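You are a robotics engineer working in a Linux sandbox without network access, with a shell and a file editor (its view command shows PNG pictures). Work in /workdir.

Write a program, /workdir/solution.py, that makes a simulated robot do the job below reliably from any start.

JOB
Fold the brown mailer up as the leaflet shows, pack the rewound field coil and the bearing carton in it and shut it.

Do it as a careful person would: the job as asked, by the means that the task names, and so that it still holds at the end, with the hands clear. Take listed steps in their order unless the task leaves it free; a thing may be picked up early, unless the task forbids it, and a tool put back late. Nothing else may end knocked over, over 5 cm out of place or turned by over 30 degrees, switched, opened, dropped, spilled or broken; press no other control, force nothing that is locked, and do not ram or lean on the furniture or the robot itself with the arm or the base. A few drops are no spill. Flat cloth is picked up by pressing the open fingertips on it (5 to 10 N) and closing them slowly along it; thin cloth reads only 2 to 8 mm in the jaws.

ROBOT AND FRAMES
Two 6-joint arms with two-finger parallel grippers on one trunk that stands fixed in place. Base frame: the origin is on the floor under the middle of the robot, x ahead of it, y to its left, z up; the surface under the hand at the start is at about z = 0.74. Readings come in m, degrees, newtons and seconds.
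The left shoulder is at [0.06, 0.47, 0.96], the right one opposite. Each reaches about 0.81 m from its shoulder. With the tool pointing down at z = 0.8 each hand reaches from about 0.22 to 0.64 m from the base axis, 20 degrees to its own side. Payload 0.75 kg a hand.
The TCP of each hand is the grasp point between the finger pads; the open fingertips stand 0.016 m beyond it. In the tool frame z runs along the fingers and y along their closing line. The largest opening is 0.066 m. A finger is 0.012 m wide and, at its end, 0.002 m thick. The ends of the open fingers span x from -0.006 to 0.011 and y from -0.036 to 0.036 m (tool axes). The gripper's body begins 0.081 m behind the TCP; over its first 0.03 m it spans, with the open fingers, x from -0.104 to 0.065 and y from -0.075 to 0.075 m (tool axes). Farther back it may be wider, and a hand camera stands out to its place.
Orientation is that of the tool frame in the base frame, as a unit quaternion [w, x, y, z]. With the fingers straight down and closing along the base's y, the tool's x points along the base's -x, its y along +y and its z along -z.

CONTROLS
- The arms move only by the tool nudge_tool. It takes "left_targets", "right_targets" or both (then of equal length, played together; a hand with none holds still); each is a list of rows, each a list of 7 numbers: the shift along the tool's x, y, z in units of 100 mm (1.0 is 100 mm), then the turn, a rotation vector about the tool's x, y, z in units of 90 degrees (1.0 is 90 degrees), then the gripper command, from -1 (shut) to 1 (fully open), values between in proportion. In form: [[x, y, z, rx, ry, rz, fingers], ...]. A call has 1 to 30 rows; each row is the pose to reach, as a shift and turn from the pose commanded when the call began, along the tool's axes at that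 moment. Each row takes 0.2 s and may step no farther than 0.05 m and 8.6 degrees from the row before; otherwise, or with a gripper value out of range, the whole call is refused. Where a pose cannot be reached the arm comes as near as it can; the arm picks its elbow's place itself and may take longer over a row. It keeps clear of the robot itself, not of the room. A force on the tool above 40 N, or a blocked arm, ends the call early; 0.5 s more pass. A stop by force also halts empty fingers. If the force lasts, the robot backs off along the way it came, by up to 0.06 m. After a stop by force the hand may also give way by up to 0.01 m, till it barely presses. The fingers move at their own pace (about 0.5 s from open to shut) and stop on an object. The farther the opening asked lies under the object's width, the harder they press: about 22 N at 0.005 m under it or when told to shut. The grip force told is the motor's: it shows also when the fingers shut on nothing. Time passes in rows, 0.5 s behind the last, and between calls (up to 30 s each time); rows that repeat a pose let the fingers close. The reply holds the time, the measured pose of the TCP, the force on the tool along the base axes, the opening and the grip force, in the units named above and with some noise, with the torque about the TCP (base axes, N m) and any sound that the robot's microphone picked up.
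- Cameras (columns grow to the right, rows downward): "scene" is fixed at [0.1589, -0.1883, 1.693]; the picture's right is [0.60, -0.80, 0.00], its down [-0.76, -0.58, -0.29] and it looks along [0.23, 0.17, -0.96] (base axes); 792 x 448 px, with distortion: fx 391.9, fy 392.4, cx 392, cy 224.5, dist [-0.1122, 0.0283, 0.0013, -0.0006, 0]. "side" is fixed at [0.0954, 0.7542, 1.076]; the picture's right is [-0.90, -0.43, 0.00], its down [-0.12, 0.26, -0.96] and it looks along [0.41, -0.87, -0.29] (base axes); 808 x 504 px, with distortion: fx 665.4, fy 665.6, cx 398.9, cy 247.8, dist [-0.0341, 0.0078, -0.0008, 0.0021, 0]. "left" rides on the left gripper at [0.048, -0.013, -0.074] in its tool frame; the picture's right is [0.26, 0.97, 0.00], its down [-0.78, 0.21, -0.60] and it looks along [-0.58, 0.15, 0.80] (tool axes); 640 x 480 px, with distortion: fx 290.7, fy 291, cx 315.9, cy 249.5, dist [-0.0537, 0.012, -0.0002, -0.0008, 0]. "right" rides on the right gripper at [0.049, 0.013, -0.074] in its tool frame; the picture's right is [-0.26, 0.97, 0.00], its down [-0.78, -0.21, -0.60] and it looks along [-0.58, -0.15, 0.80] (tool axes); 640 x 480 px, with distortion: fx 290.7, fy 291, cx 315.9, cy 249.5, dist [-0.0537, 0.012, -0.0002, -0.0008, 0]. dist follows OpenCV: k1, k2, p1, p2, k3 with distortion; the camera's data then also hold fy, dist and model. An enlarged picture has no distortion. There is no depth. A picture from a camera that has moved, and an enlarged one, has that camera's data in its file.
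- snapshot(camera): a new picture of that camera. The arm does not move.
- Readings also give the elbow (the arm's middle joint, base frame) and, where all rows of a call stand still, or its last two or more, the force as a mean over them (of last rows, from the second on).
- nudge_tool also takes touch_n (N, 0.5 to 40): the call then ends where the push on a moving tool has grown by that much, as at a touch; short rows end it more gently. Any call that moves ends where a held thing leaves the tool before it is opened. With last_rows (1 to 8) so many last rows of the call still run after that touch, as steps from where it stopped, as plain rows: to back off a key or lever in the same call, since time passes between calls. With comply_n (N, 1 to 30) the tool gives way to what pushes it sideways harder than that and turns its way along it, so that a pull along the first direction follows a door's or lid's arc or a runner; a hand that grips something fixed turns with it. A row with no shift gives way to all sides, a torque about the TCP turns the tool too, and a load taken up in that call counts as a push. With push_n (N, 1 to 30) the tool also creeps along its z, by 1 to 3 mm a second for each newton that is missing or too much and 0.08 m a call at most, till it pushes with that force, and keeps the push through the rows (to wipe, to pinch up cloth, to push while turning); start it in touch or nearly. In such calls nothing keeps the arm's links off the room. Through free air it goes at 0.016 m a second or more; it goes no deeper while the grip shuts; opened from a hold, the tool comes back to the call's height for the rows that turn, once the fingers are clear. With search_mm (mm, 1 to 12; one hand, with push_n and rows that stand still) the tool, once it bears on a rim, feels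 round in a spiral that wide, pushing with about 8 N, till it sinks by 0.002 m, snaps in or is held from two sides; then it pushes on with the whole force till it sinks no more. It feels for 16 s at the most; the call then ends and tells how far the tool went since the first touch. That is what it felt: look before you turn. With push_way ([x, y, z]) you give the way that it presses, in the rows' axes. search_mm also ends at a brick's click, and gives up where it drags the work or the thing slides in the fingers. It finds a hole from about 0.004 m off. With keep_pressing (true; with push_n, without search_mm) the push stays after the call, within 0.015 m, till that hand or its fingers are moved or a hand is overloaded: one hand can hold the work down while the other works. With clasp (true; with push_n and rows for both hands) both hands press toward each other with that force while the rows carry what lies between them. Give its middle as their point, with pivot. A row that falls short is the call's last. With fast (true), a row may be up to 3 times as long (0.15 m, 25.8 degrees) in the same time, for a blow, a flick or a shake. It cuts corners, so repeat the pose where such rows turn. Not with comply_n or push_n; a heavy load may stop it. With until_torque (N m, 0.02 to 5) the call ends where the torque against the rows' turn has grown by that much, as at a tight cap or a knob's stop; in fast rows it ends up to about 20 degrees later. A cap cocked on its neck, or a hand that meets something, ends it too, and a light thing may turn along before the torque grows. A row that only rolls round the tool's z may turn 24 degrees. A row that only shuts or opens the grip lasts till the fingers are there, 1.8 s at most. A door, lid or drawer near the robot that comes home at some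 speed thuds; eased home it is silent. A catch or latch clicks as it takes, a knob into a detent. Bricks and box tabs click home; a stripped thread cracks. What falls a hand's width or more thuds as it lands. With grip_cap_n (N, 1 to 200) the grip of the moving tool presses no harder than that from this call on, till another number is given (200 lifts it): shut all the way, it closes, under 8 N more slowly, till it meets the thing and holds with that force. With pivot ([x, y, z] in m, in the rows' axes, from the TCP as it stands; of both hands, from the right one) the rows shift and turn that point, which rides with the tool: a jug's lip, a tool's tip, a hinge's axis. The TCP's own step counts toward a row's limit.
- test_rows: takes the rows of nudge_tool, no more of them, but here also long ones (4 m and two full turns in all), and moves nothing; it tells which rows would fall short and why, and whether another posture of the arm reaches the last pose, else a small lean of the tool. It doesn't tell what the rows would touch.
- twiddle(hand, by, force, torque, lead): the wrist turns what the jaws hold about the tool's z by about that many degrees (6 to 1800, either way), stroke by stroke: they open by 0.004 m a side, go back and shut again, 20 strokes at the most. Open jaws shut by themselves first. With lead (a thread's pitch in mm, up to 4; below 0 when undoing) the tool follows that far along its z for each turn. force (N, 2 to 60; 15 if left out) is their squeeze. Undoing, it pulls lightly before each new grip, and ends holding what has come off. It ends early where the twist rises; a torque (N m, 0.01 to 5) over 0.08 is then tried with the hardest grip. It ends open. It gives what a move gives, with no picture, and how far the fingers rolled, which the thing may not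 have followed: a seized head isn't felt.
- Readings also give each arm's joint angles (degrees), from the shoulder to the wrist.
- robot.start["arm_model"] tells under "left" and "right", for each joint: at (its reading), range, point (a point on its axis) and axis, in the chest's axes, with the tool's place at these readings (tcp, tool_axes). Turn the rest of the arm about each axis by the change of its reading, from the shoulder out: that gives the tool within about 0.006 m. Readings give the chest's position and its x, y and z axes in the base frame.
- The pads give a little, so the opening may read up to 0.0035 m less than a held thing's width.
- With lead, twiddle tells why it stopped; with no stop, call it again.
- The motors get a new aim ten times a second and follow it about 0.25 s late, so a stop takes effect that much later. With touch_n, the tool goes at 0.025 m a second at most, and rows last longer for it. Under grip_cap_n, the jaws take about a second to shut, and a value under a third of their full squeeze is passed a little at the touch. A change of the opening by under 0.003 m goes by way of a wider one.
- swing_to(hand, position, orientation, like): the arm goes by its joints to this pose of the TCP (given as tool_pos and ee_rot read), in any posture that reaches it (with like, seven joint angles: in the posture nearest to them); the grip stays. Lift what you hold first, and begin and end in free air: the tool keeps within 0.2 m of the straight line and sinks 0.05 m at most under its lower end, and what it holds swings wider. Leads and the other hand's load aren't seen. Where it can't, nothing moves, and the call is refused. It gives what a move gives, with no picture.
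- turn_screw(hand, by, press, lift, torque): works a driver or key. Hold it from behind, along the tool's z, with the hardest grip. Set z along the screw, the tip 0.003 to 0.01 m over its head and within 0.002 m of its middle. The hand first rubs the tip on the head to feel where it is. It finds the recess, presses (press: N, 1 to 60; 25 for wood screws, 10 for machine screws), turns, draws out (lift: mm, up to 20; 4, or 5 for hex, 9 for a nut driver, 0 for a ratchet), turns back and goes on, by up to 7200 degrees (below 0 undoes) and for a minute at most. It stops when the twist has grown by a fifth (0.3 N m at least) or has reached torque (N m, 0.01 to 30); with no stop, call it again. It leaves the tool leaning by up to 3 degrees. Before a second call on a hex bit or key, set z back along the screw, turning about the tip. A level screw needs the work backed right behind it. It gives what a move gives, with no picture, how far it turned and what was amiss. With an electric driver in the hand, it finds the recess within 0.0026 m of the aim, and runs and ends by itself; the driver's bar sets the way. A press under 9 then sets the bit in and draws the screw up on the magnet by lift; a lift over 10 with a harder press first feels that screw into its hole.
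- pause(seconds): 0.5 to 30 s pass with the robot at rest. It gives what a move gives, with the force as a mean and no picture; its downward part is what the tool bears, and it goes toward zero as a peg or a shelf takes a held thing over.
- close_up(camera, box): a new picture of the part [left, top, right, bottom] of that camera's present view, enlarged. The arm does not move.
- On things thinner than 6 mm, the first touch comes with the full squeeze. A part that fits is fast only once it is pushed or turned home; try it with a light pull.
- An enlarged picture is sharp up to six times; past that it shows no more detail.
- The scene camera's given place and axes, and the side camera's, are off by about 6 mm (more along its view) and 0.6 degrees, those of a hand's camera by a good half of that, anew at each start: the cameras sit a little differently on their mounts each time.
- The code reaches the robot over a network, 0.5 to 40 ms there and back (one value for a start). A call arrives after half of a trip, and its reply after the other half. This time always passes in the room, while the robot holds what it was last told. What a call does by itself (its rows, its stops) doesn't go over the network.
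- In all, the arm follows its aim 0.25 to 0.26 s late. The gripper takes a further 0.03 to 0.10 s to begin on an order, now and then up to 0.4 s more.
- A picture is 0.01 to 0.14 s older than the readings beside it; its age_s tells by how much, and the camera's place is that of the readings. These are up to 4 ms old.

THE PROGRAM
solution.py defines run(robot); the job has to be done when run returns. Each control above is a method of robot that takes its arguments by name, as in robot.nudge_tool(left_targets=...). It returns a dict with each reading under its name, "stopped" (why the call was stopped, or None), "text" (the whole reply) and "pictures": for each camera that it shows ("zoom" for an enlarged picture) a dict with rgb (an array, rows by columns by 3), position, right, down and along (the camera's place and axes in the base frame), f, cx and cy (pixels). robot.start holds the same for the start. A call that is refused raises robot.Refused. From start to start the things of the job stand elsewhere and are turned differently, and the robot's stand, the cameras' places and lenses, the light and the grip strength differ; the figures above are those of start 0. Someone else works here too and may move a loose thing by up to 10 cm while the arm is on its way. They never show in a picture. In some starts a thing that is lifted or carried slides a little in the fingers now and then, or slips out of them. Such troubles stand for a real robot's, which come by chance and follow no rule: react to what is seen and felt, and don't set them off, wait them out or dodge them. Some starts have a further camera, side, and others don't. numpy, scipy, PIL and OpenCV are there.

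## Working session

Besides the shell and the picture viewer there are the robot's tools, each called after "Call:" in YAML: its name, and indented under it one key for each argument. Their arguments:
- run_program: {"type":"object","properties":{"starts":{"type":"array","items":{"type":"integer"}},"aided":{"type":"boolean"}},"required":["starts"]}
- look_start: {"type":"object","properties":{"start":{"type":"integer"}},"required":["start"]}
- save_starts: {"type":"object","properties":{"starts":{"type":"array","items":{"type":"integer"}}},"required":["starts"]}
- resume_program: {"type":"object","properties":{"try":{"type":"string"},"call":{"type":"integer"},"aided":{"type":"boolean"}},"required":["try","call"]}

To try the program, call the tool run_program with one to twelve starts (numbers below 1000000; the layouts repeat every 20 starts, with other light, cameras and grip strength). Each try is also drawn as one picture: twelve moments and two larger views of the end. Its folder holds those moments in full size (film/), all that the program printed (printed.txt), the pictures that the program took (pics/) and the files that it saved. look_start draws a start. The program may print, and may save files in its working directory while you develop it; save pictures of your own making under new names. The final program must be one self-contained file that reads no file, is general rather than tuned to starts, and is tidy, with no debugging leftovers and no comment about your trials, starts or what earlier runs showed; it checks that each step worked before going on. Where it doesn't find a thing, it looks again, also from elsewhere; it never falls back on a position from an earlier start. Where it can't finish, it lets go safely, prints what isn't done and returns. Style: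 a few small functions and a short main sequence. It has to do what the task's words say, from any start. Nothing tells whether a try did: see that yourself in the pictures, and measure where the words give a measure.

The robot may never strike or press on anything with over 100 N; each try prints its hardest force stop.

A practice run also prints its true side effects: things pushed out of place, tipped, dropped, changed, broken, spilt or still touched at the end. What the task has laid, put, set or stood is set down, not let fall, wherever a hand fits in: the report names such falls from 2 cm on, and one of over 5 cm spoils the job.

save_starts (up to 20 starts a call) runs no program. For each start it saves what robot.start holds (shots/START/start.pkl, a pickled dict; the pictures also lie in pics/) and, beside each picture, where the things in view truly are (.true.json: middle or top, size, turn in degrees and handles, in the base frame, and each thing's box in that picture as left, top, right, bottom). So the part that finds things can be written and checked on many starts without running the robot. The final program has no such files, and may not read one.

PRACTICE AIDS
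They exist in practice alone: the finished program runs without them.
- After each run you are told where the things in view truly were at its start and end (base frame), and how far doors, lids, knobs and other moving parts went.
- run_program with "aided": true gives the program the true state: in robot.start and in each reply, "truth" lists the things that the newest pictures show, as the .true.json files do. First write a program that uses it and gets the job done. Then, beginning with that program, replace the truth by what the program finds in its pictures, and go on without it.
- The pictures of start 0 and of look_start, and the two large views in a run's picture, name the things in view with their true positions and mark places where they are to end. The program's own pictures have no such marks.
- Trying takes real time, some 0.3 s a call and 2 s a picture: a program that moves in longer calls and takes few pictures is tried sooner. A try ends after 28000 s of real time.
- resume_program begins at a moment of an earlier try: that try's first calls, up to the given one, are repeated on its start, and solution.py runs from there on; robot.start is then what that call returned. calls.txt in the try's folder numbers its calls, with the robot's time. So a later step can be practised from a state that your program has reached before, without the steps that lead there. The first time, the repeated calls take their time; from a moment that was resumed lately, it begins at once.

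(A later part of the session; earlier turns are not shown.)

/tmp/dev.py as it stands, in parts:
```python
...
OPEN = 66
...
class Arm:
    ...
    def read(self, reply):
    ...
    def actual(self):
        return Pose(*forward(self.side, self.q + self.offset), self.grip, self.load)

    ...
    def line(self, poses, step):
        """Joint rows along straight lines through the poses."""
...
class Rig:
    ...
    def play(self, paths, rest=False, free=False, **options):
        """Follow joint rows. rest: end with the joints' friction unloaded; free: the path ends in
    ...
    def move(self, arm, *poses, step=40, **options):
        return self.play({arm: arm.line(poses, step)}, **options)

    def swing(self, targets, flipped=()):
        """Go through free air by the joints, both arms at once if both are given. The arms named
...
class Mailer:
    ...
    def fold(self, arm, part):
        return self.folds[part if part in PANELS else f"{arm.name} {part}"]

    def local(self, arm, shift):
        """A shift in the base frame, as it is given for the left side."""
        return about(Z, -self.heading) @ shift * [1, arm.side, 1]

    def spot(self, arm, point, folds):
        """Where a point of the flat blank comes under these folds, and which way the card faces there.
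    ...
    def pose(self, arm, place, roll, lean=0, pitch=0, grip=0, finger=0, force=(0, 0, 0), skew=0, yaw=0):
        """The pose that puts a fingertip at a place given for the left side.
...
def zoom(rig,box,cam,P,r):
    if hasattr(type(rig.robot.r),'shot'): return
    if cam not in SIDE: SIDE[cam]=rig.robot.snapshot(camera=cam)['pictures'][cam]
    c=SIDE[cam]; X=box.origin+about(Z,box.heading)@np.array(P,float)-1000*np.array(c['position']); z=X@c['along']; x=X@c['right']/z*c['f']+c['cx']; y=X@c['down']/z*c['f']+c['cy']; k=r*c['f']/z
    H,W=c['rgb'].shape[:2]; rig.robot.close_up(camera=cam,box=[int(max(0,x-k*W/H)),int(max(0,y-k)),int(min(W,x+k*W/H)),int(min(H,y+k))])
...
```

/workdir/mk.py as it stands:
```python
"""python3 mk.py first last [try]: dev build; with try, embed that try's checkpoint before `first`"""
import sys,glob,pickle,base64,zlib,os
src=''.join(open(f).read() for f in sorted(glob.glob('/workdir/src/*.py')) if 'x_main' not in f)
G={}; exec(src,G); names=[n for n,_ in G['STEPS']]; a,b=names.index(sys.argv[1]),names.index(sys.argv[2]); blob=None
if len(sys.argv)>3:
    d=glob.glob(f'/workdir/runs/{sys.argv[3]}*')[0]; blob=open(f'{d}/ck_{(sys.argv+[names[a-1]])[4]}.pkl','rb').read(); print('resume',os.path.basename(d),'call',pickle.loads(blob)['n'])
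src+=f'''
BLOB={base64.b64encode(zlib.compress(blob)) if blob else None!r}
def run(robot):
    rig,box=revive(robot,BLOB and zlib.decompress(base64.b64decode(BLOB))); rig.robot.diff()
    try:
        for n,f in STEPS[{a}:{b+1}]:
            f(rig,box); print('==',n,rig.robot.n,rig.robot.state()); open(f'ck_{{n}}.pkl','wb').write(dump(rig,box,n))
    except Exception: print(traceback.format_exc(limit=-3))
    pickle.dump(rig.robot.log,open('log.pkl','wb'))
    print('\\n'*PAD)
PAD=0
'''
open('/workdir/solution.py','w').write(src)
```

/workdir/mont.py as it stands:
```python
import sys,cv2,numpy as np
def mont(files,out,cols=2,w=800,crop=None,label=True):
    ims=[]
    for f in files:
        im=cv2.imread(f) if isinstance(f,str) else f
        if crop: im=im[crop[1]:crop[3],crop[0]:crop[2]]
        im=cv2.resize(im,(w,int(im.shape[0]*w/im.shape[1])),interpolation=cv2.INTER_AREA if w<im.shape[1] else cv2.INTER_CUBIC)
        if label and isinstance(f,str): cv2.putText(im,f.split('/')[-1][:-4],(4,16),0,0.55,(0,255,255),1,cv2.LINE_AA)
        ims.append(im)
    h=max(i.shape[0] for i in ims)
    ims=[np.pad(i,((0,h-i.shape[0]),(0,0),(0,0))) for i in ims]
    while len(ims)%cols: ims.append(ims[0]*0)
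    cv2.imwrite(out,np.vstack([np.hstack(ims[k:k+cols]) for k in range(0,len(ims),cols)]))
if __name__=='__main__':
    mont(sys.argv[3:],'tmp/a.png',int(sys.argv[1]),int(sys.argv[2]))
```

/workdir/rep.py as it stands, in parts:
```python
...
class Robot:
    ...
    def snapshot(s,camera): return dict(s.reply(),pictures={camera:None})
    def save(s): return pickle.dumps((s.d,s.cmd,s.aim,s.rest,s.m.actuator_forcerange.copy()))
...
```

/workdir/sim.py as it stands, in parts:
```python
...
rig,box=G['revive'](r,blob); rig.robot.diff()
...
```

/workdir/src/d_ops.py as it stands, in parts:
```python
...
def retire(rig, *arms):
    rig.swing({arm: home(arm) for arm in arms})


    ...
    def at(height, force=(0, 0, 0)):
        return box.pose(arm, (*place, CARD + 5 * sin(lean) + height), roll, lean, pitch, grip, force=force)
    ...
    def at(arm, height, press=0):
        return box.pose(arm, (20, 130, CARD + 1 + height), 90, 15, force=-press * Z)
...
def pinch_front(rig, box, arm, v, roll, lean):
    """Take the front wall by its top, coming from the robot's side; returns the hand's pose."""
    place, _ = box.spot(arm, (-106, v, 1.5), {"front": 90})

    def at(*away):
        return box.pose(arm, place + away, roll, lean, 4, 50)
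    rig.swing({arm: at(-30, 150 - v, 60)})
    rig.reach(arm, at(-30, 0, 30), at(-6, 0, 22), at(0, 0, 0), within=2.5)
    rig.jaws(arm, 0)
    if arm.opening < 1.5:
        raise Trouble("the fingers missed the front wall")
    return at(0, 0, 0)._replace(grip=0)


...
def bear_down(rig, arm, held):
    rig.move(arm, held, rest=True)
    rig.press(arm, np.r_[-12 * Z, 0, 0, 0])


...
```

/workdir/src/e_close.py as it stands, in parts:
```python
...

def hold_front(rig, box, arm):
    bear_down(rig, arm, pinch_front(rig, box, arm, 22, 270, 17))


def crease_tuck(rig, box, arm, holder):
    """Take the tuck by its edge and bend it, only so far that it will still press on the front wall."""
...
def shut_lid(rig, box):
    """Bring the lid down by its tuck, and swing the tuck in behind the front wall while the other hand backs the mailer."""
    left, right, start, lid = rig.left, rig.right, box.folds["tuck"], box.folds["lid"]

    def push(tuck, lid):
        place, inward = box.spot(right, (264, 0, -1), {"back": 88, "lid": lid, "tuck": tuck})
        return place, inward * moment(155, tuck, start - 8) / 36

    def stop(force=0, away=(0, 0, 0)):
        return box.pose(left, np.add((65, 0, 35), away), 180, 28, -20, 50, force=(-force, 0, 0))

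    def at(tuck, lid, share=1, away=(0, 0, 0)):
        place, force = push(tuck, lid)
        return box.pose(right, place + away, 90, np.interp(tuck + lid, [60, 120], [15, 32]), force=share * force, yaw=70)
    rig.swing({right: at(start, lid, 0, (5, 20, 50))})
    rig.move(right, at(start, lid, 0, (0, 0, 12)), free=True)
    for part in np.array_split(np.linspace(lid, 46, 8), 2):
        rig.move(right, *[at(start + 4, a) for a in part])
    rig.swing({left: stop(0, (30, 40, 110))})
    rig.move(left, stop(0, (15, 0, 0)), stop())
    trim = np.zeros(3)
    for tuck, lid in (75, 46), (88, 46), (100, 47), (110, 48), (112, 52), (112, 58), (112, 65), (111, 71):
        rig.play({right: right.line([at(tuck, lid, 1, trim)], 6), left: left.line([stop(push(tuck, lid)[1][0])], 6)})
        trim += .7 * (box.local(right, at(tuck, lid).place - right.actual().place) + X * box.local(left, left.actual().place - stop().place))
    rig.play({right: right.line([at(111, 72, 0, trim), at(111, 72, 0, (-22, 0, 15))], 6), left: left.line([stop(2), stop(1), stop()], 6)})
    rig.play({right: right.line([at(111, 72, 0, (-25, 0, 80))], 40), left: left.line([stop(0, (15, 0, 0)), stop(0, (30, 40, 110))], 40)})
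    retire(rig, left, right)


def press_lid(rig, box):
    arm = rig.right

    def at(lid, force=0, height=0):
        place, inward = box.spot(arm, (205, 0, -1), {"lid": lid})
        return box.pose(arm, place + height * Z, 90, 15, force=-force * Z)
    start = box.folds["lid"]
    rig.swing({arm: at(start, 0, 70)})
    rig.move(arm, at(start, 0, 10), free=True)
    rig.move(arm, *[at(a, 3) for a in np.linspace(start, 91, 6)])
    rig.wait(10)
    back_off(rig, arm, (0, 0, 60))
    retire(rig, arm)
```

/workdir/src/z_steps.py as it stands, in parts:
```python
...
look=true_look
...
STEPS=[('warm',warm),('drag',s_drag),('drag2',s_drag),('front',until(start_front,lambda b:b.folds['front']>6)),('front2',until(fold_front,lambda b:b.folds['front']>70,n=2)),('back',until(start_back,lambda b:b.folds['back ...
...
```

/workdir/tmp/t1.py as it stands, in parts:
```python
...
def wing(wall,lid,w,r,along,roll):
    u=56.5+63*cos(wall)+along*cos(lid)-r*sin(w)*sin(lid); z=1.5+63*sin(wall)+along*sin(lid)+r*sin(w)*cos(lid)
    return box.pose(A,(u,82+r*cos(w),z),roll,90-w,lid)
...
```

View /workdir/tmp/a.png

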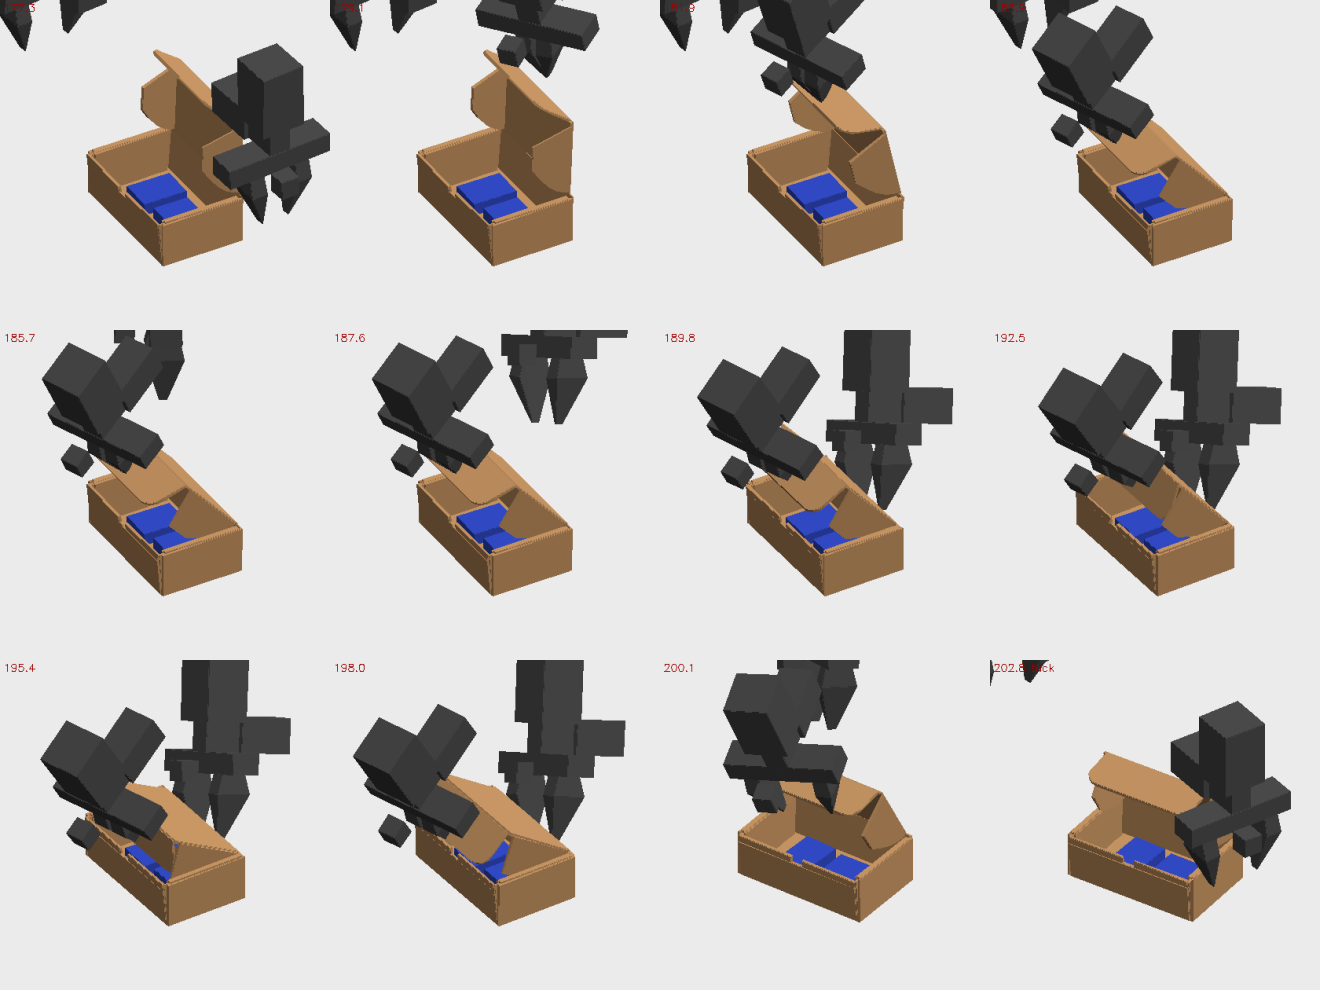

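```bash
cd /workdir; python3 - <<'E'
s=open('/workdir/src/d_ops.py').read()
s=s.replace('{"front": 90})','{"front": np.clip(box.folds["front"], 80, 100)})')
open('/workdir/src/d_ops.py','w').write(s)
s=open('src/e_close.py').read()
s=s.replace('''def hold_front(rig, box, arm):
    bear_down(rig, arm, pinch_front(rig, box, arm, 22, 270, 17))
''','''def hold_front(rig, box, arm):
    """Pin the mailer down by its front wall, with the hand's body clear of the tuck and the wing."""
    v, lean = (18, 12) if box.fold(arm, "wing") > 30 else (56, 25)
    bear_down(rig, arm, pinch_front(rig, box, arm, v, 270, lean))
''')
s=s.replace("(264, 0, -1)","(260, 0, -1)").replace("start - 8) / 36","start - 8) / 33")
a=s.index('    for tuck, lid in (75'); b=s.index('def press_lid')
s=s[:a]+'''    for tuck, lid in (75, 46), (88, 46), (100, 47), (108, 49), (110, 54), (110, 60), (110, 67), (109, 73):
        rig.play({right: right.line([at(tuck, lid, 1, trim)], 6), left: left.line([stop(push(tuck, lid)[1][0])], 6)})
        trim += .7 * (box.local(right, at(tuck, lid).place - right.actual().place) + X * box.local(left, left.actual().place - stop().place))
    rig.play({right: right.line([at(102, 73, .7, trim * Z), at(102, 73, 0, trim * Z + (-8, 0, 3))], 3), left: left.line([stop(3), stop(2), stop(1), stop()], 6)})
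    rig.play({right: right.line([at(102, 73, 0, (-18, 0, 15)), at(102, 73, 0, (-35, 0, 80)), at(102, 73, 0, (-35, 150, 100))], 40),
              left: left.line([stop(0, (15, 0, 0)), stop(0, (30, 60, 60)), stop(0, (30, 180, 100))], 40)})
    retire(rig, left, right)


'''+s[b:]
open('src/e_close.py','w').write(s)
E
time python3 sim.py crease wingL v=0 2>&1 | tail -20;  python3 sim.py tuck lid 2>&1 | tail -32
```

```text
== crease 35s q4>3 F=85 B=85 T=55 lfe=90 lbe=90 lo=90 lt=89 li=90 rfe=90 rbe=90 ro=90 rt=89 ri=90 at=(355,35,0,h-4,t0) 
    front / L-f1 12.2; front l / L-f1 6.8; front / L-f-1 11.5; front l / L-f-1 7.7; R-f1 / tuck 9.4; R-f-1 / tuck 10.3 
    near: L-rail / tuck 8@83
== wingR 40s q4>1 F=85 B=85 T=54 lfe=90 lbe=90 lo=90 lt=89 li=90 rfe=90 rbe=90 rw=95 ro=90 rt=89 ri=90 at=(357,37,0,h-2,t0) 
    front / L-f1 19.5; front l / L-f1 9.3; front / L-f-1 17.2; front l / L-f-1 7.5; R wing / R-f1 15.5; lid / R-f-1 11.9 
    near: 
== wingL 41s q4>0 F=85 B=85 L=1 T=53 lfe=90 lbe=90 lw=95 lo=90 lt=89 li=90 rfe=90 rbe=90 rw=95 ro=90 rt=89 ri=90 at=(360,36,0,h-3,t0) 
    front r / R-f-1 9.1; front / R-f1 17.2; front r / R-f1 9.3; front / R-f-1 18.8; L wing / L-f-1 13.3; L-f1 / lid 8.0 
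    near: 
93 t180 R12 tip(41,-19,244.8) e(-1.1,0.6,0.0) op-1.0 | 
94 t181 R3 tip(37,0,206.9) e(-0.0,0.0,0.1) op-1.0 | 
95 t182 R4 tip(-9,1,177.2) e(-3.4,1.3,-1.1) op-1.0 | L=22 T=65
96 t183 R4 tip(-51,1,138.9) e(-2.8,1.2,-0.4) op-1.1 | B=89 L=42
97 t187 L16 tip(95,40,145.2) e(-0.1,-0.1,0.2) op50.0 | 
98 t188 L4 tip(68,1,35.5) e(2.7,1.2,0.6) op50.0 | B=91 L=39 T=68
99 t189 L2 tip(67,2,35.3) e(1.6,1.7,0.3) op50.0 R2 tip(-51,1,127.4) e(-5.4,1.0,-2.4) op-1.1 | L=41 T=80 at=(360,36,0,h-2,t0)
100 t190 L2 tip(66,2,35.2) e(1.0,1.8,0.2) op50.0 R2 tip(-43,1,124.1) e(-5.4,1.2,-1.3) op-1.1 | L=38 T=96
101 t191 L2 tip(66,2,35.2) e(1.0,1.8,0.2) op49.9 R2 tip(-35,0,120.0) e(-2.5,1.5,1.3) op-1.1 | L=37 T=110
102 t192 L2 tip(66,2,35.1) e(1.1,2.0,0.1) op50.0 R2 tip(-32,0,114.7) e(0.5,1.6,3.6) op-1.0 | L=39 T=119 at=(360,36,0,h-1,t0)
103 t193 L3 tip(66,2,34.8) e(1.3,2.4,-0.1) op49.8 R3 tip(-36,-1,103.1) e(1.2,0.8,3.2) op-1.1 | L=47 T=120 ro=89 at=(361,35,0,h-1,t0)
104 t194 L2 tip(67,3,34.7) e(1.6,2.6,-0.2) op49.9 R2 tip(-40,-1,91.7) e(1.9,0.0,2.6) op-1.1 | B=90 L=54 T=121 at=(362,35,0,h-0,t0)
105 t195 L3 tip(67,3,34.6) e(1.8,2.9,-0.3) op50.0 R3 tip(-43,-1,79.0) e(2.6,-0.6,2.2) op-1.0 | L=62 T=120 at=(362,36,0,h-0,t0)
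106 t196 L2 tip(68,4,34.5) e(2.9,3.7,-0.5) op49.8 R2 tip(-44,-2,67.6) e(3.0,-1.9,1.3) op-1.0 | L=69 T=117 at=(363,36,0,h1,t0)
107 t197 L5 tip(68,2,35.2) e(2.9,2.1,0.2) op50.0 R5 tip(-58,-0,70.7) e(0.8,-0.1,0.1) op-1.0 | B=89 T=98 at=(363,35,0,h1,t0)
108 t200 L8 tip(96,182,134.9) e(1.2,2.0,-0.1) op50.0 R8 tip(-86,-150,169.1) e(-0.1,0.1,0.0) op-1.0 | 
109 t203 L15 tip(-23,236,144.8) e(0.2,0.0,0.1) op66.0 R15 tip(5,-268,144.7) e(-0.1,0.0,0.0) op66.0 | 
== tuck 26s q4>45 F=85 B=89 L=69 T=98 lfe=90 lbe=90 lw=95 lo=90 lt=89 li=90 rfe=90 rbe=90 rw=95 ro=89 rt=89 ri=90 at=(363,35,0,h1,t0) 
    R-f1 / tuck 1.5; R-f-1 / tuck 5.7; back / L-f1 4.9 
    near: L-cube / lid 12@191
110 t205 R8 tip(-23,1,167.9) e(-1.5,0.9,0.0) op-1.0 | 
111 t206 R3 tip(-22,0,107.8) e(-0.1,0.0,-0.0) op-1.0 | 
112 t208 R6 tip(-28,-1,64.8) e(0.7,-1.3,-1.7) op-1.0 | L=93 T=86
113 t218 | 
114 t219 R3 tip(-27,-0,126.4) e(0.8,-0.4,-0.1) op-1.0 | 
115 t221 R8 tip(-18,-268,144.7) e(0.1,-0.3,-0.0) op66.0 | 
== lid 18s q4>55 F=85 B=89 L=93 T=86 lfe=90 lbe=90 lw=95 lo=90 lt=89 li=90 rfe=90 rbe=90 rw=95 ro=89 rt=89 ri=90 at=(363,35,0,h1,t0) 
    lid / R-f1 2.9; lid / R-f-1 1.5 
    near: 
real	1m33.887s
user	1m29.991s
sys	0m0.240s
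```

```bash
cd /workdir; python3 mk.py wingR lid 037 crease
```

```text
resume 037_start0 call 300
```

Call:
resume_program:
  try: "037_start0"
  call: 300
  aided: true

```text
start 0: the program ran to its end; ended at 699 s after 77 calls; force stops 1, the hardest at 43 N; side effects: pk mailer front is still touched; picture: runs/040_start0/film.png
truly, at the start (base frame, m): brown mailer middle [0.349, 0.038, 0.741], turned -70.0 degrees; rewound field coil middle [0.471, -0.202, 0.748], turned -18.0 degrees; brown mailer inside top [0.353, 0.039, 0.743], turned -70.0 degrees; bearing carton middle [0.356, -0.248, 0.748], turned -115.0 degrees; brown mailer right inner wall middle [0.417, -0.144, 0.741], turned to 0.0 degrees (shut 90.0, open 0.0); brown mailer right wall top middle [0.405, -0.112, 0.741], turned to 0.0 degrees (shut 90.0, open 0.0); brown mailer right front ear middle [0.308, -0.1, 0.741], turned to -0.0 degrees (shut 90.0, open 0.0); brown mailer right outer wall middle [0.393, -0.08, 0.741], turned to -0.0 degrees (shut 90.0, open 0.0); brown mailer left outer wall middle [0.306, 0.155, 0.741], turned to -0.0 degrees (shut 90.0, open 0.0); brown mailer left back ear middle [0.391, 0.176, 0.741], turned to 0.0 degrees (shut 90.0, open 0.0); brown mailer left wall top middle [0.294, 0.188, 0.741], turned to 0.0 degrees (shut 90.0, open 0.0); brown mailer back wall middle [0.432, 0.068, 0.741], turned to -0.0 degrees (shut 90.0, open 0.0); brown mailer left front ear middle [0.228, 0.115, 0.741], turned to -0.0 degrees (shut 90.0, open 0.0); brown mailer front wall middle [0.267, 0.007, 0.741], turned to 0.0 degrees (shut 90.0, open 0.0); brown mailer left inner wall middle [0.282, 0.22, 0.741], turned to 0.0 degrees (shut 90.0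, open 0.0); brown mailer right back ear middle [0.47, -0.04, 0.741], turned to 0.0 degrees (shut 90.0, open 0.0)
truly, at the end (base frame, m): brown mailer middle [0.268, 0.017, 0.741], turned -112.0 degrees; rewound field coil middle [0.29, 0.046, 0.751], turned -24.0 degrees; brown mailer inside top [0.272, 0.015, 0.743], turned -112.0 degrees; bearing carton middle [0.264, -0.013, 0.751], turned -24.0 degrees; yellow pilot lamp middle [0.37, 0.351, 0.763], turned -90.0 degrees; red link plug middle [0.31, 0.349, 0.762], turned -90.0 degrees; red pilot lamp middle [0.37, 0.395, 0.763], turned -90.0 degrees; blue link plug middle [0.31, 0.395, 0.762], turned -90.0 degrees; brown mailer left lid wing middle [0.319, 0.084, 0.854], turned to 90.6 degrees (shut 90.0, open 0.0); brown mailer right lid wing middle [0.257, -0.066, 0.854], turned to 93.0 degrees (shut 90.0, open 0.0); lamp block middle [0.34, 0.395, 0.747], turned -90.0 degrees; brown mailer left wall top middle [0.302, 0.1, 0.805], turned to 82.6 degrees (shut 90.0, open 0.0); brown mailer left outer wall middle [0.304, 0.103, 0.773], turned to 89.6 degrees (shut 90.0, open 0.0); brown mailer left front ear middle [0.27, 0.113, 0.774], turned to 89.5 degrees (shut 90.0, open 0.0); brown mailer right back ear middle [0.262, -0.078, 0.771], turned to 89.5 degrees (shut 90.0, open 0.0); green pilot lamp middle [0.37, 0.439, 0.763], turned -90.0 degrees
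truly, parts that move: brown mailer right inner wall turns from 90 (shut) to 0 (open) degrees: 0 at the start, 0 to 90.5 on the way, 90.5 at the end; brown mailer right wall top turns from 90 (shut) to 0 (open) degrees: 0 at the start, 0 to 89.3 on the way, 88.8 at the end; brown mailer right front ear turns from 90 (shut) to 0 (open) degrees: -0 at the start, -0 to 89.5 on the way, 89.5 at the end; brown mailer right outer wall turns from 90 (shut) to 0 (open) degrees: -0 at the start, -0 to 89.6 on the way, 89.6 at the end; brown mailer left outer wall turns from 90 (shut) to 0 (open) degrees: -0 at the start, -0 to 90.5 on the way, 89.6 at the end; brown mailer left back ear turns from 90 (shut) to 0 (open) degrees: 0 at the start, 0 to 89.5 on the way, 89.5 at the end; brown mailer left wall top turns from 90 (shut) to 0 (open) degrees: 0 at the start, 0 to 83.2 on the way, 82.6 at the end; brown mailer back wall turns from 90 (shut) to 0 (open) degrees: -0 at the start, -0 to 91.2 on the way, 91.2 at the end
) e(-1.9,1.1,-0.6) op0.0 | 
354 t653 R3 tip(42,1,202.1) e(1.6,1.4,-3.7) op0.0 | 
355 t654 R4 tip(-4,-1,175.7) e(-0.1,-1.2,-1.8) op0.0 | B=91 L=13 T=74
356 t656 R4 tip(-48,-2,132.8) e(-0.2,-1.3,-4.2) op0.0 | L=-1 T=58
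357 t660 L16 tip(94,42,144.8) e(-1.2,2.2,-0.2) op50.3 | at=(362,7,0,h-13,t0)
358 t661 L4 tip(104,6,78.5) e(37.8,7.7,43.2) op49.1 | L=9 lfe=91 at=(362,0,12,h-15,t12)
359 t662 L2 tip(103,6,78.4) e(37.2,7.5,43.2) op48.7 R2 tip(-39,-5,126.8) e(6.5,-4.9,-3.0) op0.0 | L=8 at=(362,-1,12,h-15,t11)
360 t664 L5 tip(102,6,78.4) e(36.0,7.0,43.1) op48.1 R5 tip(-6,-7,123.9) e(14.4,-9.7,-2.0) op0.0 | at=(362,-1,11,h-15,t11)
STOP 361 stopped in row 2 (left hand): the force on the tool passed its limit at 43 N (the readings are from after the stop); the commanded pose is now the measured one []
361 t664 L2 tip(102,4,79.8) e(35.6,5.6,44.4) op51.4 R2 tip(-1,-6,117.5) e(15.4,-13.3,-1.9) op0.0 | L=5 T=57 at=(361,-2,10,h-15,t10)
362 t668 L10 tip(100,3,79.2) e(33.6,4.4,43.9) op52.0 R10 tip(10,-2,126.9) e(25.2,-13.0,13.3) op0.0 | L=1 li=97 at=(363,-3,0,h-16,t0)
363 t669 L4 tip(87,-2,77.6) e(21.0,-1.5,42.4) op47.8 R4 tip(4,-1,111.5) e(30.8,-13.6,17.4) op0.0 | L=-2 T=73 at=(351,-10,0,h-16,t0)
364 t670 L5 tip(86,-2,77.6) e(20.8,-1.5,42.4) op47.6 R5 tip(-12,1,96.5) e(33.1,-12.0,18.9) op0.0 | L=4 T=81 at=(351,-11,0,h-16,t0)
365 t672 L3 tip(86,-3,77.5) e(20.7,-1.6,42.3) op47.6 R3 tip(-20,1,79.9) e(34.3,-11.7,17.7) op0.0 | L=1 T=58
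366 t673 L2 tip(86,-3,77.5) e(20.6,-1.7,42.3) op47.6 R2 tip(-24,2,70.0) e(34.2,-10.3,18.8) op0.0 | at=(350,-11,0,h-16,t0)
367 t675 L8 tip(89,-4,77.4) e(22.9,-3.0,42.2) op48.0 R8 tip(-40,-5,65.4) e(18.7,-5.6,11.5) op0.0 | F=84 at=(350,-11,2,h-16,t2)
368 t677 L8 tip(98,181,142.9) e(3.2,0.6,7.9) op49.9 R8 tip(-86,-150,178.9) e(0.1,-0.1,9.7) op0.0 | at=(356,-5,0,h-10,t0)
369 t680 L15 tip(11,231,149.1) e(2.9,-0.7,4.4) op65.6 R15 tip(-12,-270,151.3) e(0.1,2.4,6.7) op65.9 | 
== tuck 369 lw=91 rfe=90 rbe=90 rw=93 ro=90 rt=89 ri=90 at=(356,-5,0,h-10,t0)
inferred {'front': 85, 'back': 89, 'left outer': 90}
372 t683 R7 tip(56,0,223.7) e(-3.2,0.4,3.6) op0.0 | 
373 t684 R3 tip(59,-1,160.6) e(-0.7,-1.1,0.6) op0.0 | L=2
374 t686 R6 tip(-19,4,85.5) e(8.7,3.6,18.8) op0.0 | L=22 T=68 at=(291,17,0,h-17,t0)
375 t696 | L=23 T=67
376 t697 R4 tip(-25,1,125.6) e(3.0,0.6,-1.0) op0.0 | L=11 T=58 at=(281,17,0,h-19,t0)
377 t699 R7 tip(33,-226,146.5) e(0.9,-0.5,1.8) op66.1 | lfe=90 at=(268,17,0,h-22,t0)
== lid 377 lfe=90 lw=91 lo=90 lt=83 rbe=90 rw=93 at=(268,17,0,h-22,t0)
```

```bash
cd /workdir; head -56 runs/040_start0/printed.txt | tail -32; ls runs/040_start0 runs/040_start0/pics | head -40; ls runs/040_start0/pics | wc -l; ls runs/040_start0/pics | grep png | tail -12
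```

```text
inferred {'front': 87, 'back': 87, 'right outer': 61}
327 t610 R26 tip(-89,-149,110.8) e(-0.1,1.3,-0.2) op49.5 | rfe=90
328 t612 R7 tip(-57,-17,53.0) e(1.9,0.7,2.0) op49.5 | 
329 t613 R2 tip(-57,-17,52.9) e(1.5,0.8,1.9) op49.5 | 
330 t614 R2 tip(-58,-17,53.0) e(1.2,0.9,2.0) op49.5 | 
331 t615 R2 tip(-58,-17,52.6) e(0.3,1.2,1.6) op2.6 | at=(352,40,0,h2,t0)
332 t616 R2 tip(-58,-17,52.6) e(0.3,1.3,1.6) op2.6 | 
333 t617 R2 tip(-59,-17,52.6) e(0.2,1.2,1.7) op2.6 | 
334 t617 R1 tip(-58,-17,52.6) e(0.3,1.2,1.6) op2.6 | 
335 t622 L22 tip(124,207,142.7) e(0.8,-0.6,-0.1) op65.4 | at=(352,40,1,h2,t0)
336 t624 L4 tip(113,137,122.8) e(-1.8,-0.7,0.0) op65.4 | 
337 t625 L3 tip(74,135,127.5) e(-1.0,0.0,-0.3) op65.0 | L=9 lw=24 at=(352,40,1,h2,t1)
338 t626 L3 tip(51,121,125.6) e(-2.6,0.2,0.6) op64.9 | lw=48 at=(351,40,2,h2,t2)
339 t628 L6 tip(48,91,125.3) e(-2.5,-1.6,0.2) op65.4 | L=4 lw=76
340 t630 L6 tip(51,60,129.1) e(1.0,-2.5,2.3) op65.7 | L=-2 lw=104 at=(351,40,1,h2,t1)
341 t631 L3 tip(49,55,124.0) e(1.4,3.9,-2.8) op42.1 | B=90 lw=123 at=(351,40,0,h2,t0)
342 t632 L3 tip(54,47,124.8) e(0.0,1.9,-1.7) op23.9 | L=-3 T=57 lw=151
343 t633 L2 tip(59,43,124.2) e(-0.2,0.9,-1.8) op9.8 | lw=171
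344 t634 L2 tip(59,43,124.3) e(-0.7,0.2,-2.0) op7.3 | L=-2 lw=172
345 t637 L11 tip(47,152,143.2) e(1.8,-1.0,-2.3) op65.3 | lw=91
346 t638 R1 tip(-59,-17,52.3) e(-0.5,1.2,1.3) op2.6 | at=(352,40,0,h2,t0)
347 t639 R2 tip(-58,-19,49.3) e(1.2,-0.6,-1.6) op39.8 | 
348 t641 R7 tip(-93,-146,110.4) e(1.0,1.0,-0.6) op39.8 | L=-1
349 t648 L30 tip(12,231,144.9) e(1.8,-1.6,0.2) op65.3 R30 tip(-23,-252,137.2) e(-0.9,-1.2,-1.1) op65.5 | 
350 t649 L5 tip(12,231,145.1) e(1.8,-1.7,0.4) op65.3 R5 tip(-11,-273,144.9) e(-0.1,-1.2,0.2) op65.5 | 
== wingL 350 lfe=90 lw=91 lo=90 lt=83 li=96 rw=93 rt=89 at=(352,40,0,h2,t0)
inferred {'front': 86, 'back': 88, 'right outer': 90}
353 t652 R11 tip(44,-19,243.2) e(-1.9,1.1,-0.6) op0.0 | 
354 t653 R3 tip(42,1,202.1) e(1.6,1.4,-3.7) op0.0 | 
355 t654 R4 tip(-4,-1,175.7) e(-0.1,-1.2,-1.8) op0.0 | B=91 L=13 T=74
356 t656 R4 tip(-48,-2,132.8) e(-0.2,-1.3,-4.2) op0.0 | L=-1 T=58
357 t660 L16 tip(94,42,144.8) e(-1.2,2.2,-0.2) op50.3 | at=(362,7,0,h-13,t0)
runs/040_start0:
calls.txt
ck_lid.pkl
ck_tuck.pkl
ck_wingL.pkl
ck_wingR.pkl
film
film.png
log.pkl
pics
printed.txt
solution.py

runs/040_start0/pics:
356_right.json
356_right.png
357_scene.json
357_scene.png
381_right.json
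381_right.png
382_scene.json
382_scene.png
408_right.json
408_right.png
409_scene.json
409_scene.png
427_right.json
427_right.png
428_scene.json
428_scene.png
16
356_right.png
357_scene.png
381_right.png
382_scene.png
408_right.png
409_scene.png
427_right.png
428_scene.png
```

```bash
cd /workdir; head -3 runs/040_start0/calls.txt; sed -n '298,303p;348,353p' runs/040_start0/calls.txt; wc -l runs/040_start0/calls.txt; python3 -c "
from PIL import Image
a=Image.open('runs/040_start0/pics/408_right.png'); b=Image.open('runs/040_start0/pics/409_scene.png').crop((290,140,450,260)).resize((640,480),Image.LANCZOS)
c=Image.new('RGB',(1280,480)); c.paste(a,(0,0)); c.paste(b,(640,0)); c.save('tmp/a.png')"
```

```text
1 3.3 s nudge_tool
2 4.6 s nudge_tool
3 6.2 s nudge_tool
298 552.2 s nudge_tool
299 553.3 s nudge_tool
300 559.8 s nudge_tool
301 559.8 s snapshot
302 559.9 s snapshot
303 565.8 s nudge_tool
348 640.9 s nudge_tool
349 647.5 s nudge_tool
350 649.1 s nudge_tool
351 649.1 s snapshot
352 649.1 s snapshot
353 652.1 s nudge_tool
377 runs/040_start0/calls.txt
```

View /workdir/tmp/a.png

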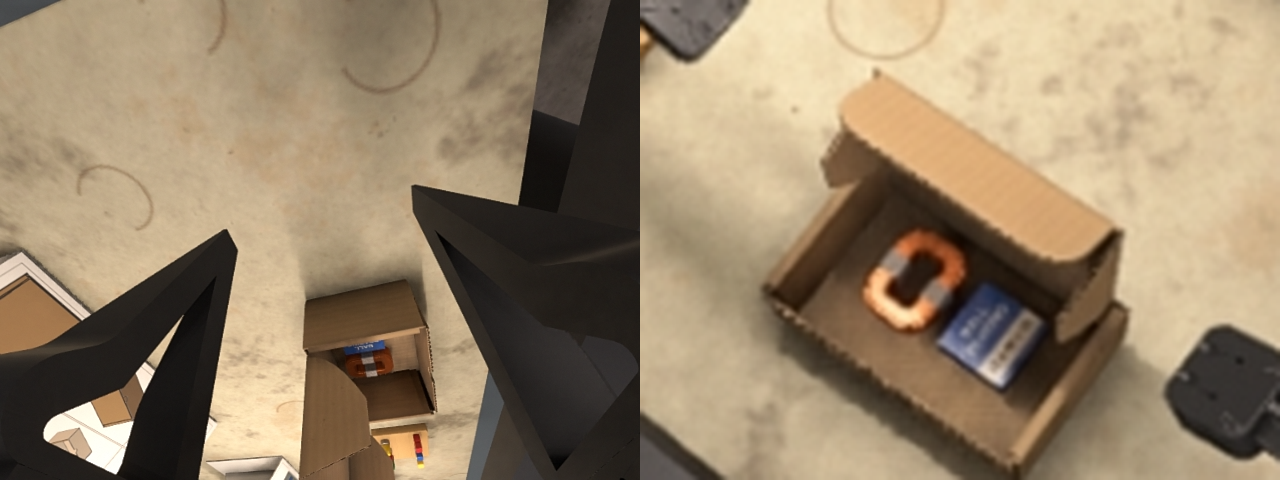

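```bash
cd /workdir; cat >> src/z_steps.py <<'E'
def probe(rig,box):
    look(rig,box); left,right=rig.left,rig.right; start=box.folds['tuck']
    def at(tuck,lid,away=(0,0,0)):
        place,inward=box.spot(right,(250,0,-1),{"back":90,"lid":lid,"tuck":tuck})
        return box.pose(right,place+away,90,15,force=inward*(lid/20),yaw=70)
    rig.swing({right:at(start,0,(5,20,50)),left:box.pose(left,(20,190,110),90,25,grip=OPEN)})
    rig.move(right,at(start,0,(0,0,12)),free=True)
    for a in (0,4,8,12,16,20,24,28):
        rig.move(right,at(start+2,a))
        if a in (8,16,28): zoom(rig,box,'side',(30,80,75),45); zoom(rig,box,'scene',(30,0,75),70); rig.robot.snapshot(camera='left')
    print([(t['name'],t.get('size')) for t in rig.robot.truth.values() if 'wing' in t['name'] or 'tuck' in t['name'] or 'lid' in t['name']])
STEPS+=[('probe',probe)]
E
python3 mk.py probe probe 040 wingL
```

```text
resume 040_start0 call 350
```

Call:
resume_program:
  try: "040_start0"
  call: 350
  aided: true

```text
start 0: the program ran to its end; ended at 660 s after 23 calls; force stops 0; side effects: pk mailer flap is still touched; picture: runs/041_start0/film.png
truly, at the start (base frame, m): brown mailer middle [0.349, 0.038, 0.741], turned -70.0 degrees; rewound field coil middle [0.471, -0.202, 0.748], turned -18.0 degrees; brown mailer inside top [0.353, 0.039, 0.743], turned -70.0 degrees; bearing carton middle [0.356, -0.248, 0.748], turned -115.0 degrees; brown mailer right inner wall middle [0.417, -0.144, 0.741], turned to 0.0 degrees (shut 90.0, open 0.0); brown mailer right wall top middle [0.405, -0.112, 0.741], turned to 0.0 degrees (shut 90.0, open 0.0); brown mailer right front ear middle [0.308, -0.1, 0.741], turned to -0.0 degrees (shut 90.0, open 0.0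); brown mailer right outer wall middle [0.393, -0.08, 0.741], turned to -0.0 degrees (shut 90.0, open 0.0); brown mailer left outer wall middle [0.306, 0.155, 0.741], turned to -0.0 degrees (shut 90.0, open 0.0); brown mailer left back ear middle [0.391, 0.176, 0.741], turned to 0.0 degrees (shut 90.0, open 0.0); brown mailer left wall top middle [0.294, 0.188, 0.741], turned to 0.0 degrees (shut 90.0, open 0.0); brown mailer back wall middle [0.432, 0.068, 0.741], turned to -0.0 degrees (shut 90.0, open 0.0); brown mailer left front ear middle [0.228, 0.115, 0.741], turned to -0.0 degrees (shut 90.0, open 0.0); brown mailer front wall middle [0.267, 0.007, 0.741], turned to 0.0 degrees (shut 90.0, open 0.0); brown mailer left inner wall middle [0.282, 0.22, 0.741], turned to 0.0 degrees (shut 90.0, open 0.0); brown mailer right back ear middle [0.47, -0.04, 0.741], turned to 0.0 degrees (shut 90.0, open 0.0)
truly, at the end (base frame, m): brown mailer middle [0.351, 0.04, 0.741], turned -88.0 degrees; rewound field coil middle [0.359, 0.074, 0.751], turned 0.0 degrees; brown mailer inside top [0.355, 0.04, 0.743], turned -88.0 degrees; bearing carton middle [0.36, 0.012, 0.751], turned 2.0 degrees; brown mailer tuck flap middle [0.33, 0.039, 0.898], turned to 74.6 degrees (shut 90.0, open 0.0); brown mailer lid middle [0.382, 0.041, 0.854], turned to 24.9 degrees (shut 90.0, open 0.0); brown mailer right lid wing middle [0.364, -0.04, 0.844], turned to 93.3 degrees (shut 90.0, open 0.0); brown mailer left lid wing middle [0.358, 0.122, 0.844], turned to 91.1 degrees (shut 90.0, open 0.0); brown mailer left wall top middle [0.347, 0.13, 0.805], turned to 82.7 degrees (shut 90.0, open 0.0); brown mailer left outer wall middle [0.347, 0.133, 0.773], turned to 89.6 degrees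 (shut 90.0, open 0.0); brown mailer left inner wall middle [0.348, 0.126, 0.774], turned to 96.6 degrees (shut 90.0, open 0.0); brown mailer right wall top middle [0.354, -0.05, 0.805], turned to 88.9 degrees (shut 90.0, open 0.0); brown mailer left front ear middle [0.314, 0.129, 0.774], turned to 89.5 degrees (shut 90.0, open 0.0); yellow pilot lamp middle [0.37, 0.351, 0.763], turned -90.0 degrees; brown mailer front wall middle [0.292, 0.038, 0.773], turned to 85.5 degrees (shut 90.0, open 0.0); red link plug middle [0.31, 0.349, 0.762], turned -90.0 degrees
truly, parts that move: brown mailer right inner wall turns from 90 (shut) to 0 (open) degrees: 0 at the start, 0 to 90.3 on the way, 90.3 at the end; brown mailer right wall top turns from 90 (shut) to 0 (open) degrees: 0 at the start, 0 to 89.3 on the way, 88.9 at the end; brown mailer right front ear turns from 90 (shut) to 0 (open) degrees: -0 at the start, -0 to -0 on the way, -0 at the end; brown mailer right outer wall turns from 90 (shut) to 0 (open) degrees: -0 at the start, -0 to 89.6 on the way, 89.5 at the end; brown mailer left outer wall turns from 90 (shut) to 0 (open) degrees: -0 at the start, -0 to 89.6 on the way, 89.6 at the end; brown mailer left back ear turns from 90 (shut) to 0 (open) degrees: 0 at the start, 0 to 89.5 on the way, 89.5 at the end; brown mailer left wall top turns from 90 (shut) to 0 (open) degrees: 0 at the start, 0 to 83.2 on the way, 82.7 at the end; brown mailer back wall turns from 90 (shut) to 0 (open) degrees: -0 at the start, -0 to 91.2 on the way, 91.2 at the end
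inferred {'front': 86, 'back': 88, 'right outer': 90}
353 t652 L11 tip(19,190,108.7) e(-1.3,-0.4,-1.3) op65.8 R11 tip(43,-20,236.1) e(-2.2,0.0,-1.2) op0.1 | L=-1 T=57 at=(351,40,0,h2,t0)
354 t653 R3 tip(39,-1,199.2) e(-1.2,-0.9,-0.1) op0.1 | B=90
355 t654 R1 tip(39,0,187.0) e(0.0,0.3,0.3) op0.1 | L=0 T=71
356 t655 R1 tip(32,-1,184.8) e(1.4,-0.6,-0.4) op0.1 | L=4
357 t655 R1 tip(25,-1,182.3) e(2.2,-0.8,-0.8) op0.1 | L=7 T=72
363 t656 R1 tip(18,-1,179.7) e(3.6,-0.9,-0.7) op0.1 | F=86 L=10
364 t657 R1 tip(10,-1,176.2) e(3.7,-0.7,-1.0) op0.1 | B=91 L=13 T=74 li=97
368 t658 R1 tip(3,-1,172.7) e(4.4,-0.8,-0.8) op0.1 | L=16
369 t659 R1 tip(-5,-1,167.9) e(3.7,-0.9,-1.2) op0.1 | L=20
370 t660 R1 tip(-13,-1,162.1) e(3.0,-0.9,-2.2) op0.1 | L=25 T=75
[('brown mailer left lid wing', None), ('brown mailer right lid wing', None), ('brown mailer lid', None), ('brown mailer tuck flap', None)]
== probe 373 F=86 B=91 L=25 T=75 lfe=90 lw=91 lo=90 lt=83 li=97 rw=93 rt=89 at=(351,40,0,h2,t0)
```

```bash
cd /workdir; ls runs/041_start0/pics | grep png; python3 mont.py 3 430 $(ls runs/041_start0/pics/*zoom*.png runs/041_start0/pics/*left*.png | sort) 2>&1 | tail -2
```

```text
410_right.png
411_scene.png
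417_side.png
418_zoom.png
419_scene.png
420_zoom.png
421_left.png
424_zoom.png
425_zoom.png
426_left.png
430_zoom.png
431_zoom.png
432_left.png
```

View /workdir/tmp/a.png

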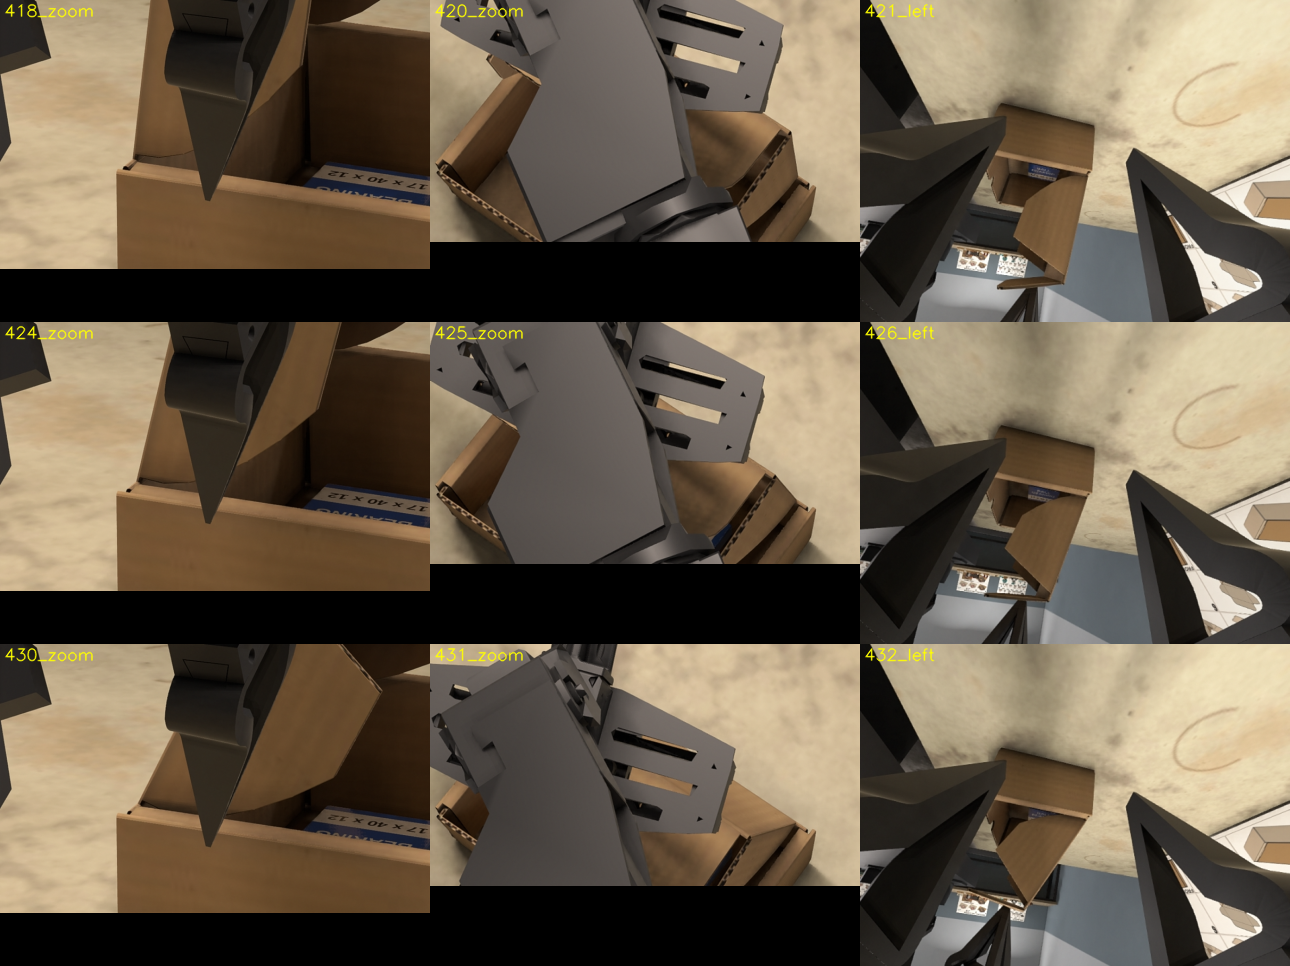

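```bash
cd /workdir; python3 - <<'E'
s=open('src/z_steps.py').read()
s=s[:s.index('def probe')]+'''def probe(rig,box):
    look(rig,box); left,right=rig.left,rig.right; start=box.folds['tuck']
    def at(tuck,lid,away=(0,0,0)):
        place,inward=box.spot(right,(260,0,-1),{"back":90,"lid":lid,"tuck":tuck})
        return box.pose(right,place+away,90,np.interp(tuck + lid, [60, 120], [15, 32]),force=inward,yaw=70)
    rig.swing({right:at(start,0,(5,20,50)),left:box.pose(left,(-20,230,90),90,25,grip=OPEN)})
    rig.move(right,at(start,0,(0,0,12)),free=True)
    for a in range(0,52,4):
        rig.move(right,at(start+4,a))
        if a in (0,20,28,36,44): rig.robot.close_up(camera='left',box=[120,200,440,440])
STEPS+=[('probe',probe)]
'''
open('src/z_steps.py','w').write(s)
E
python3 mk.py probe probe 040 wingL
```

```text
resume 040_start0 call 350
```

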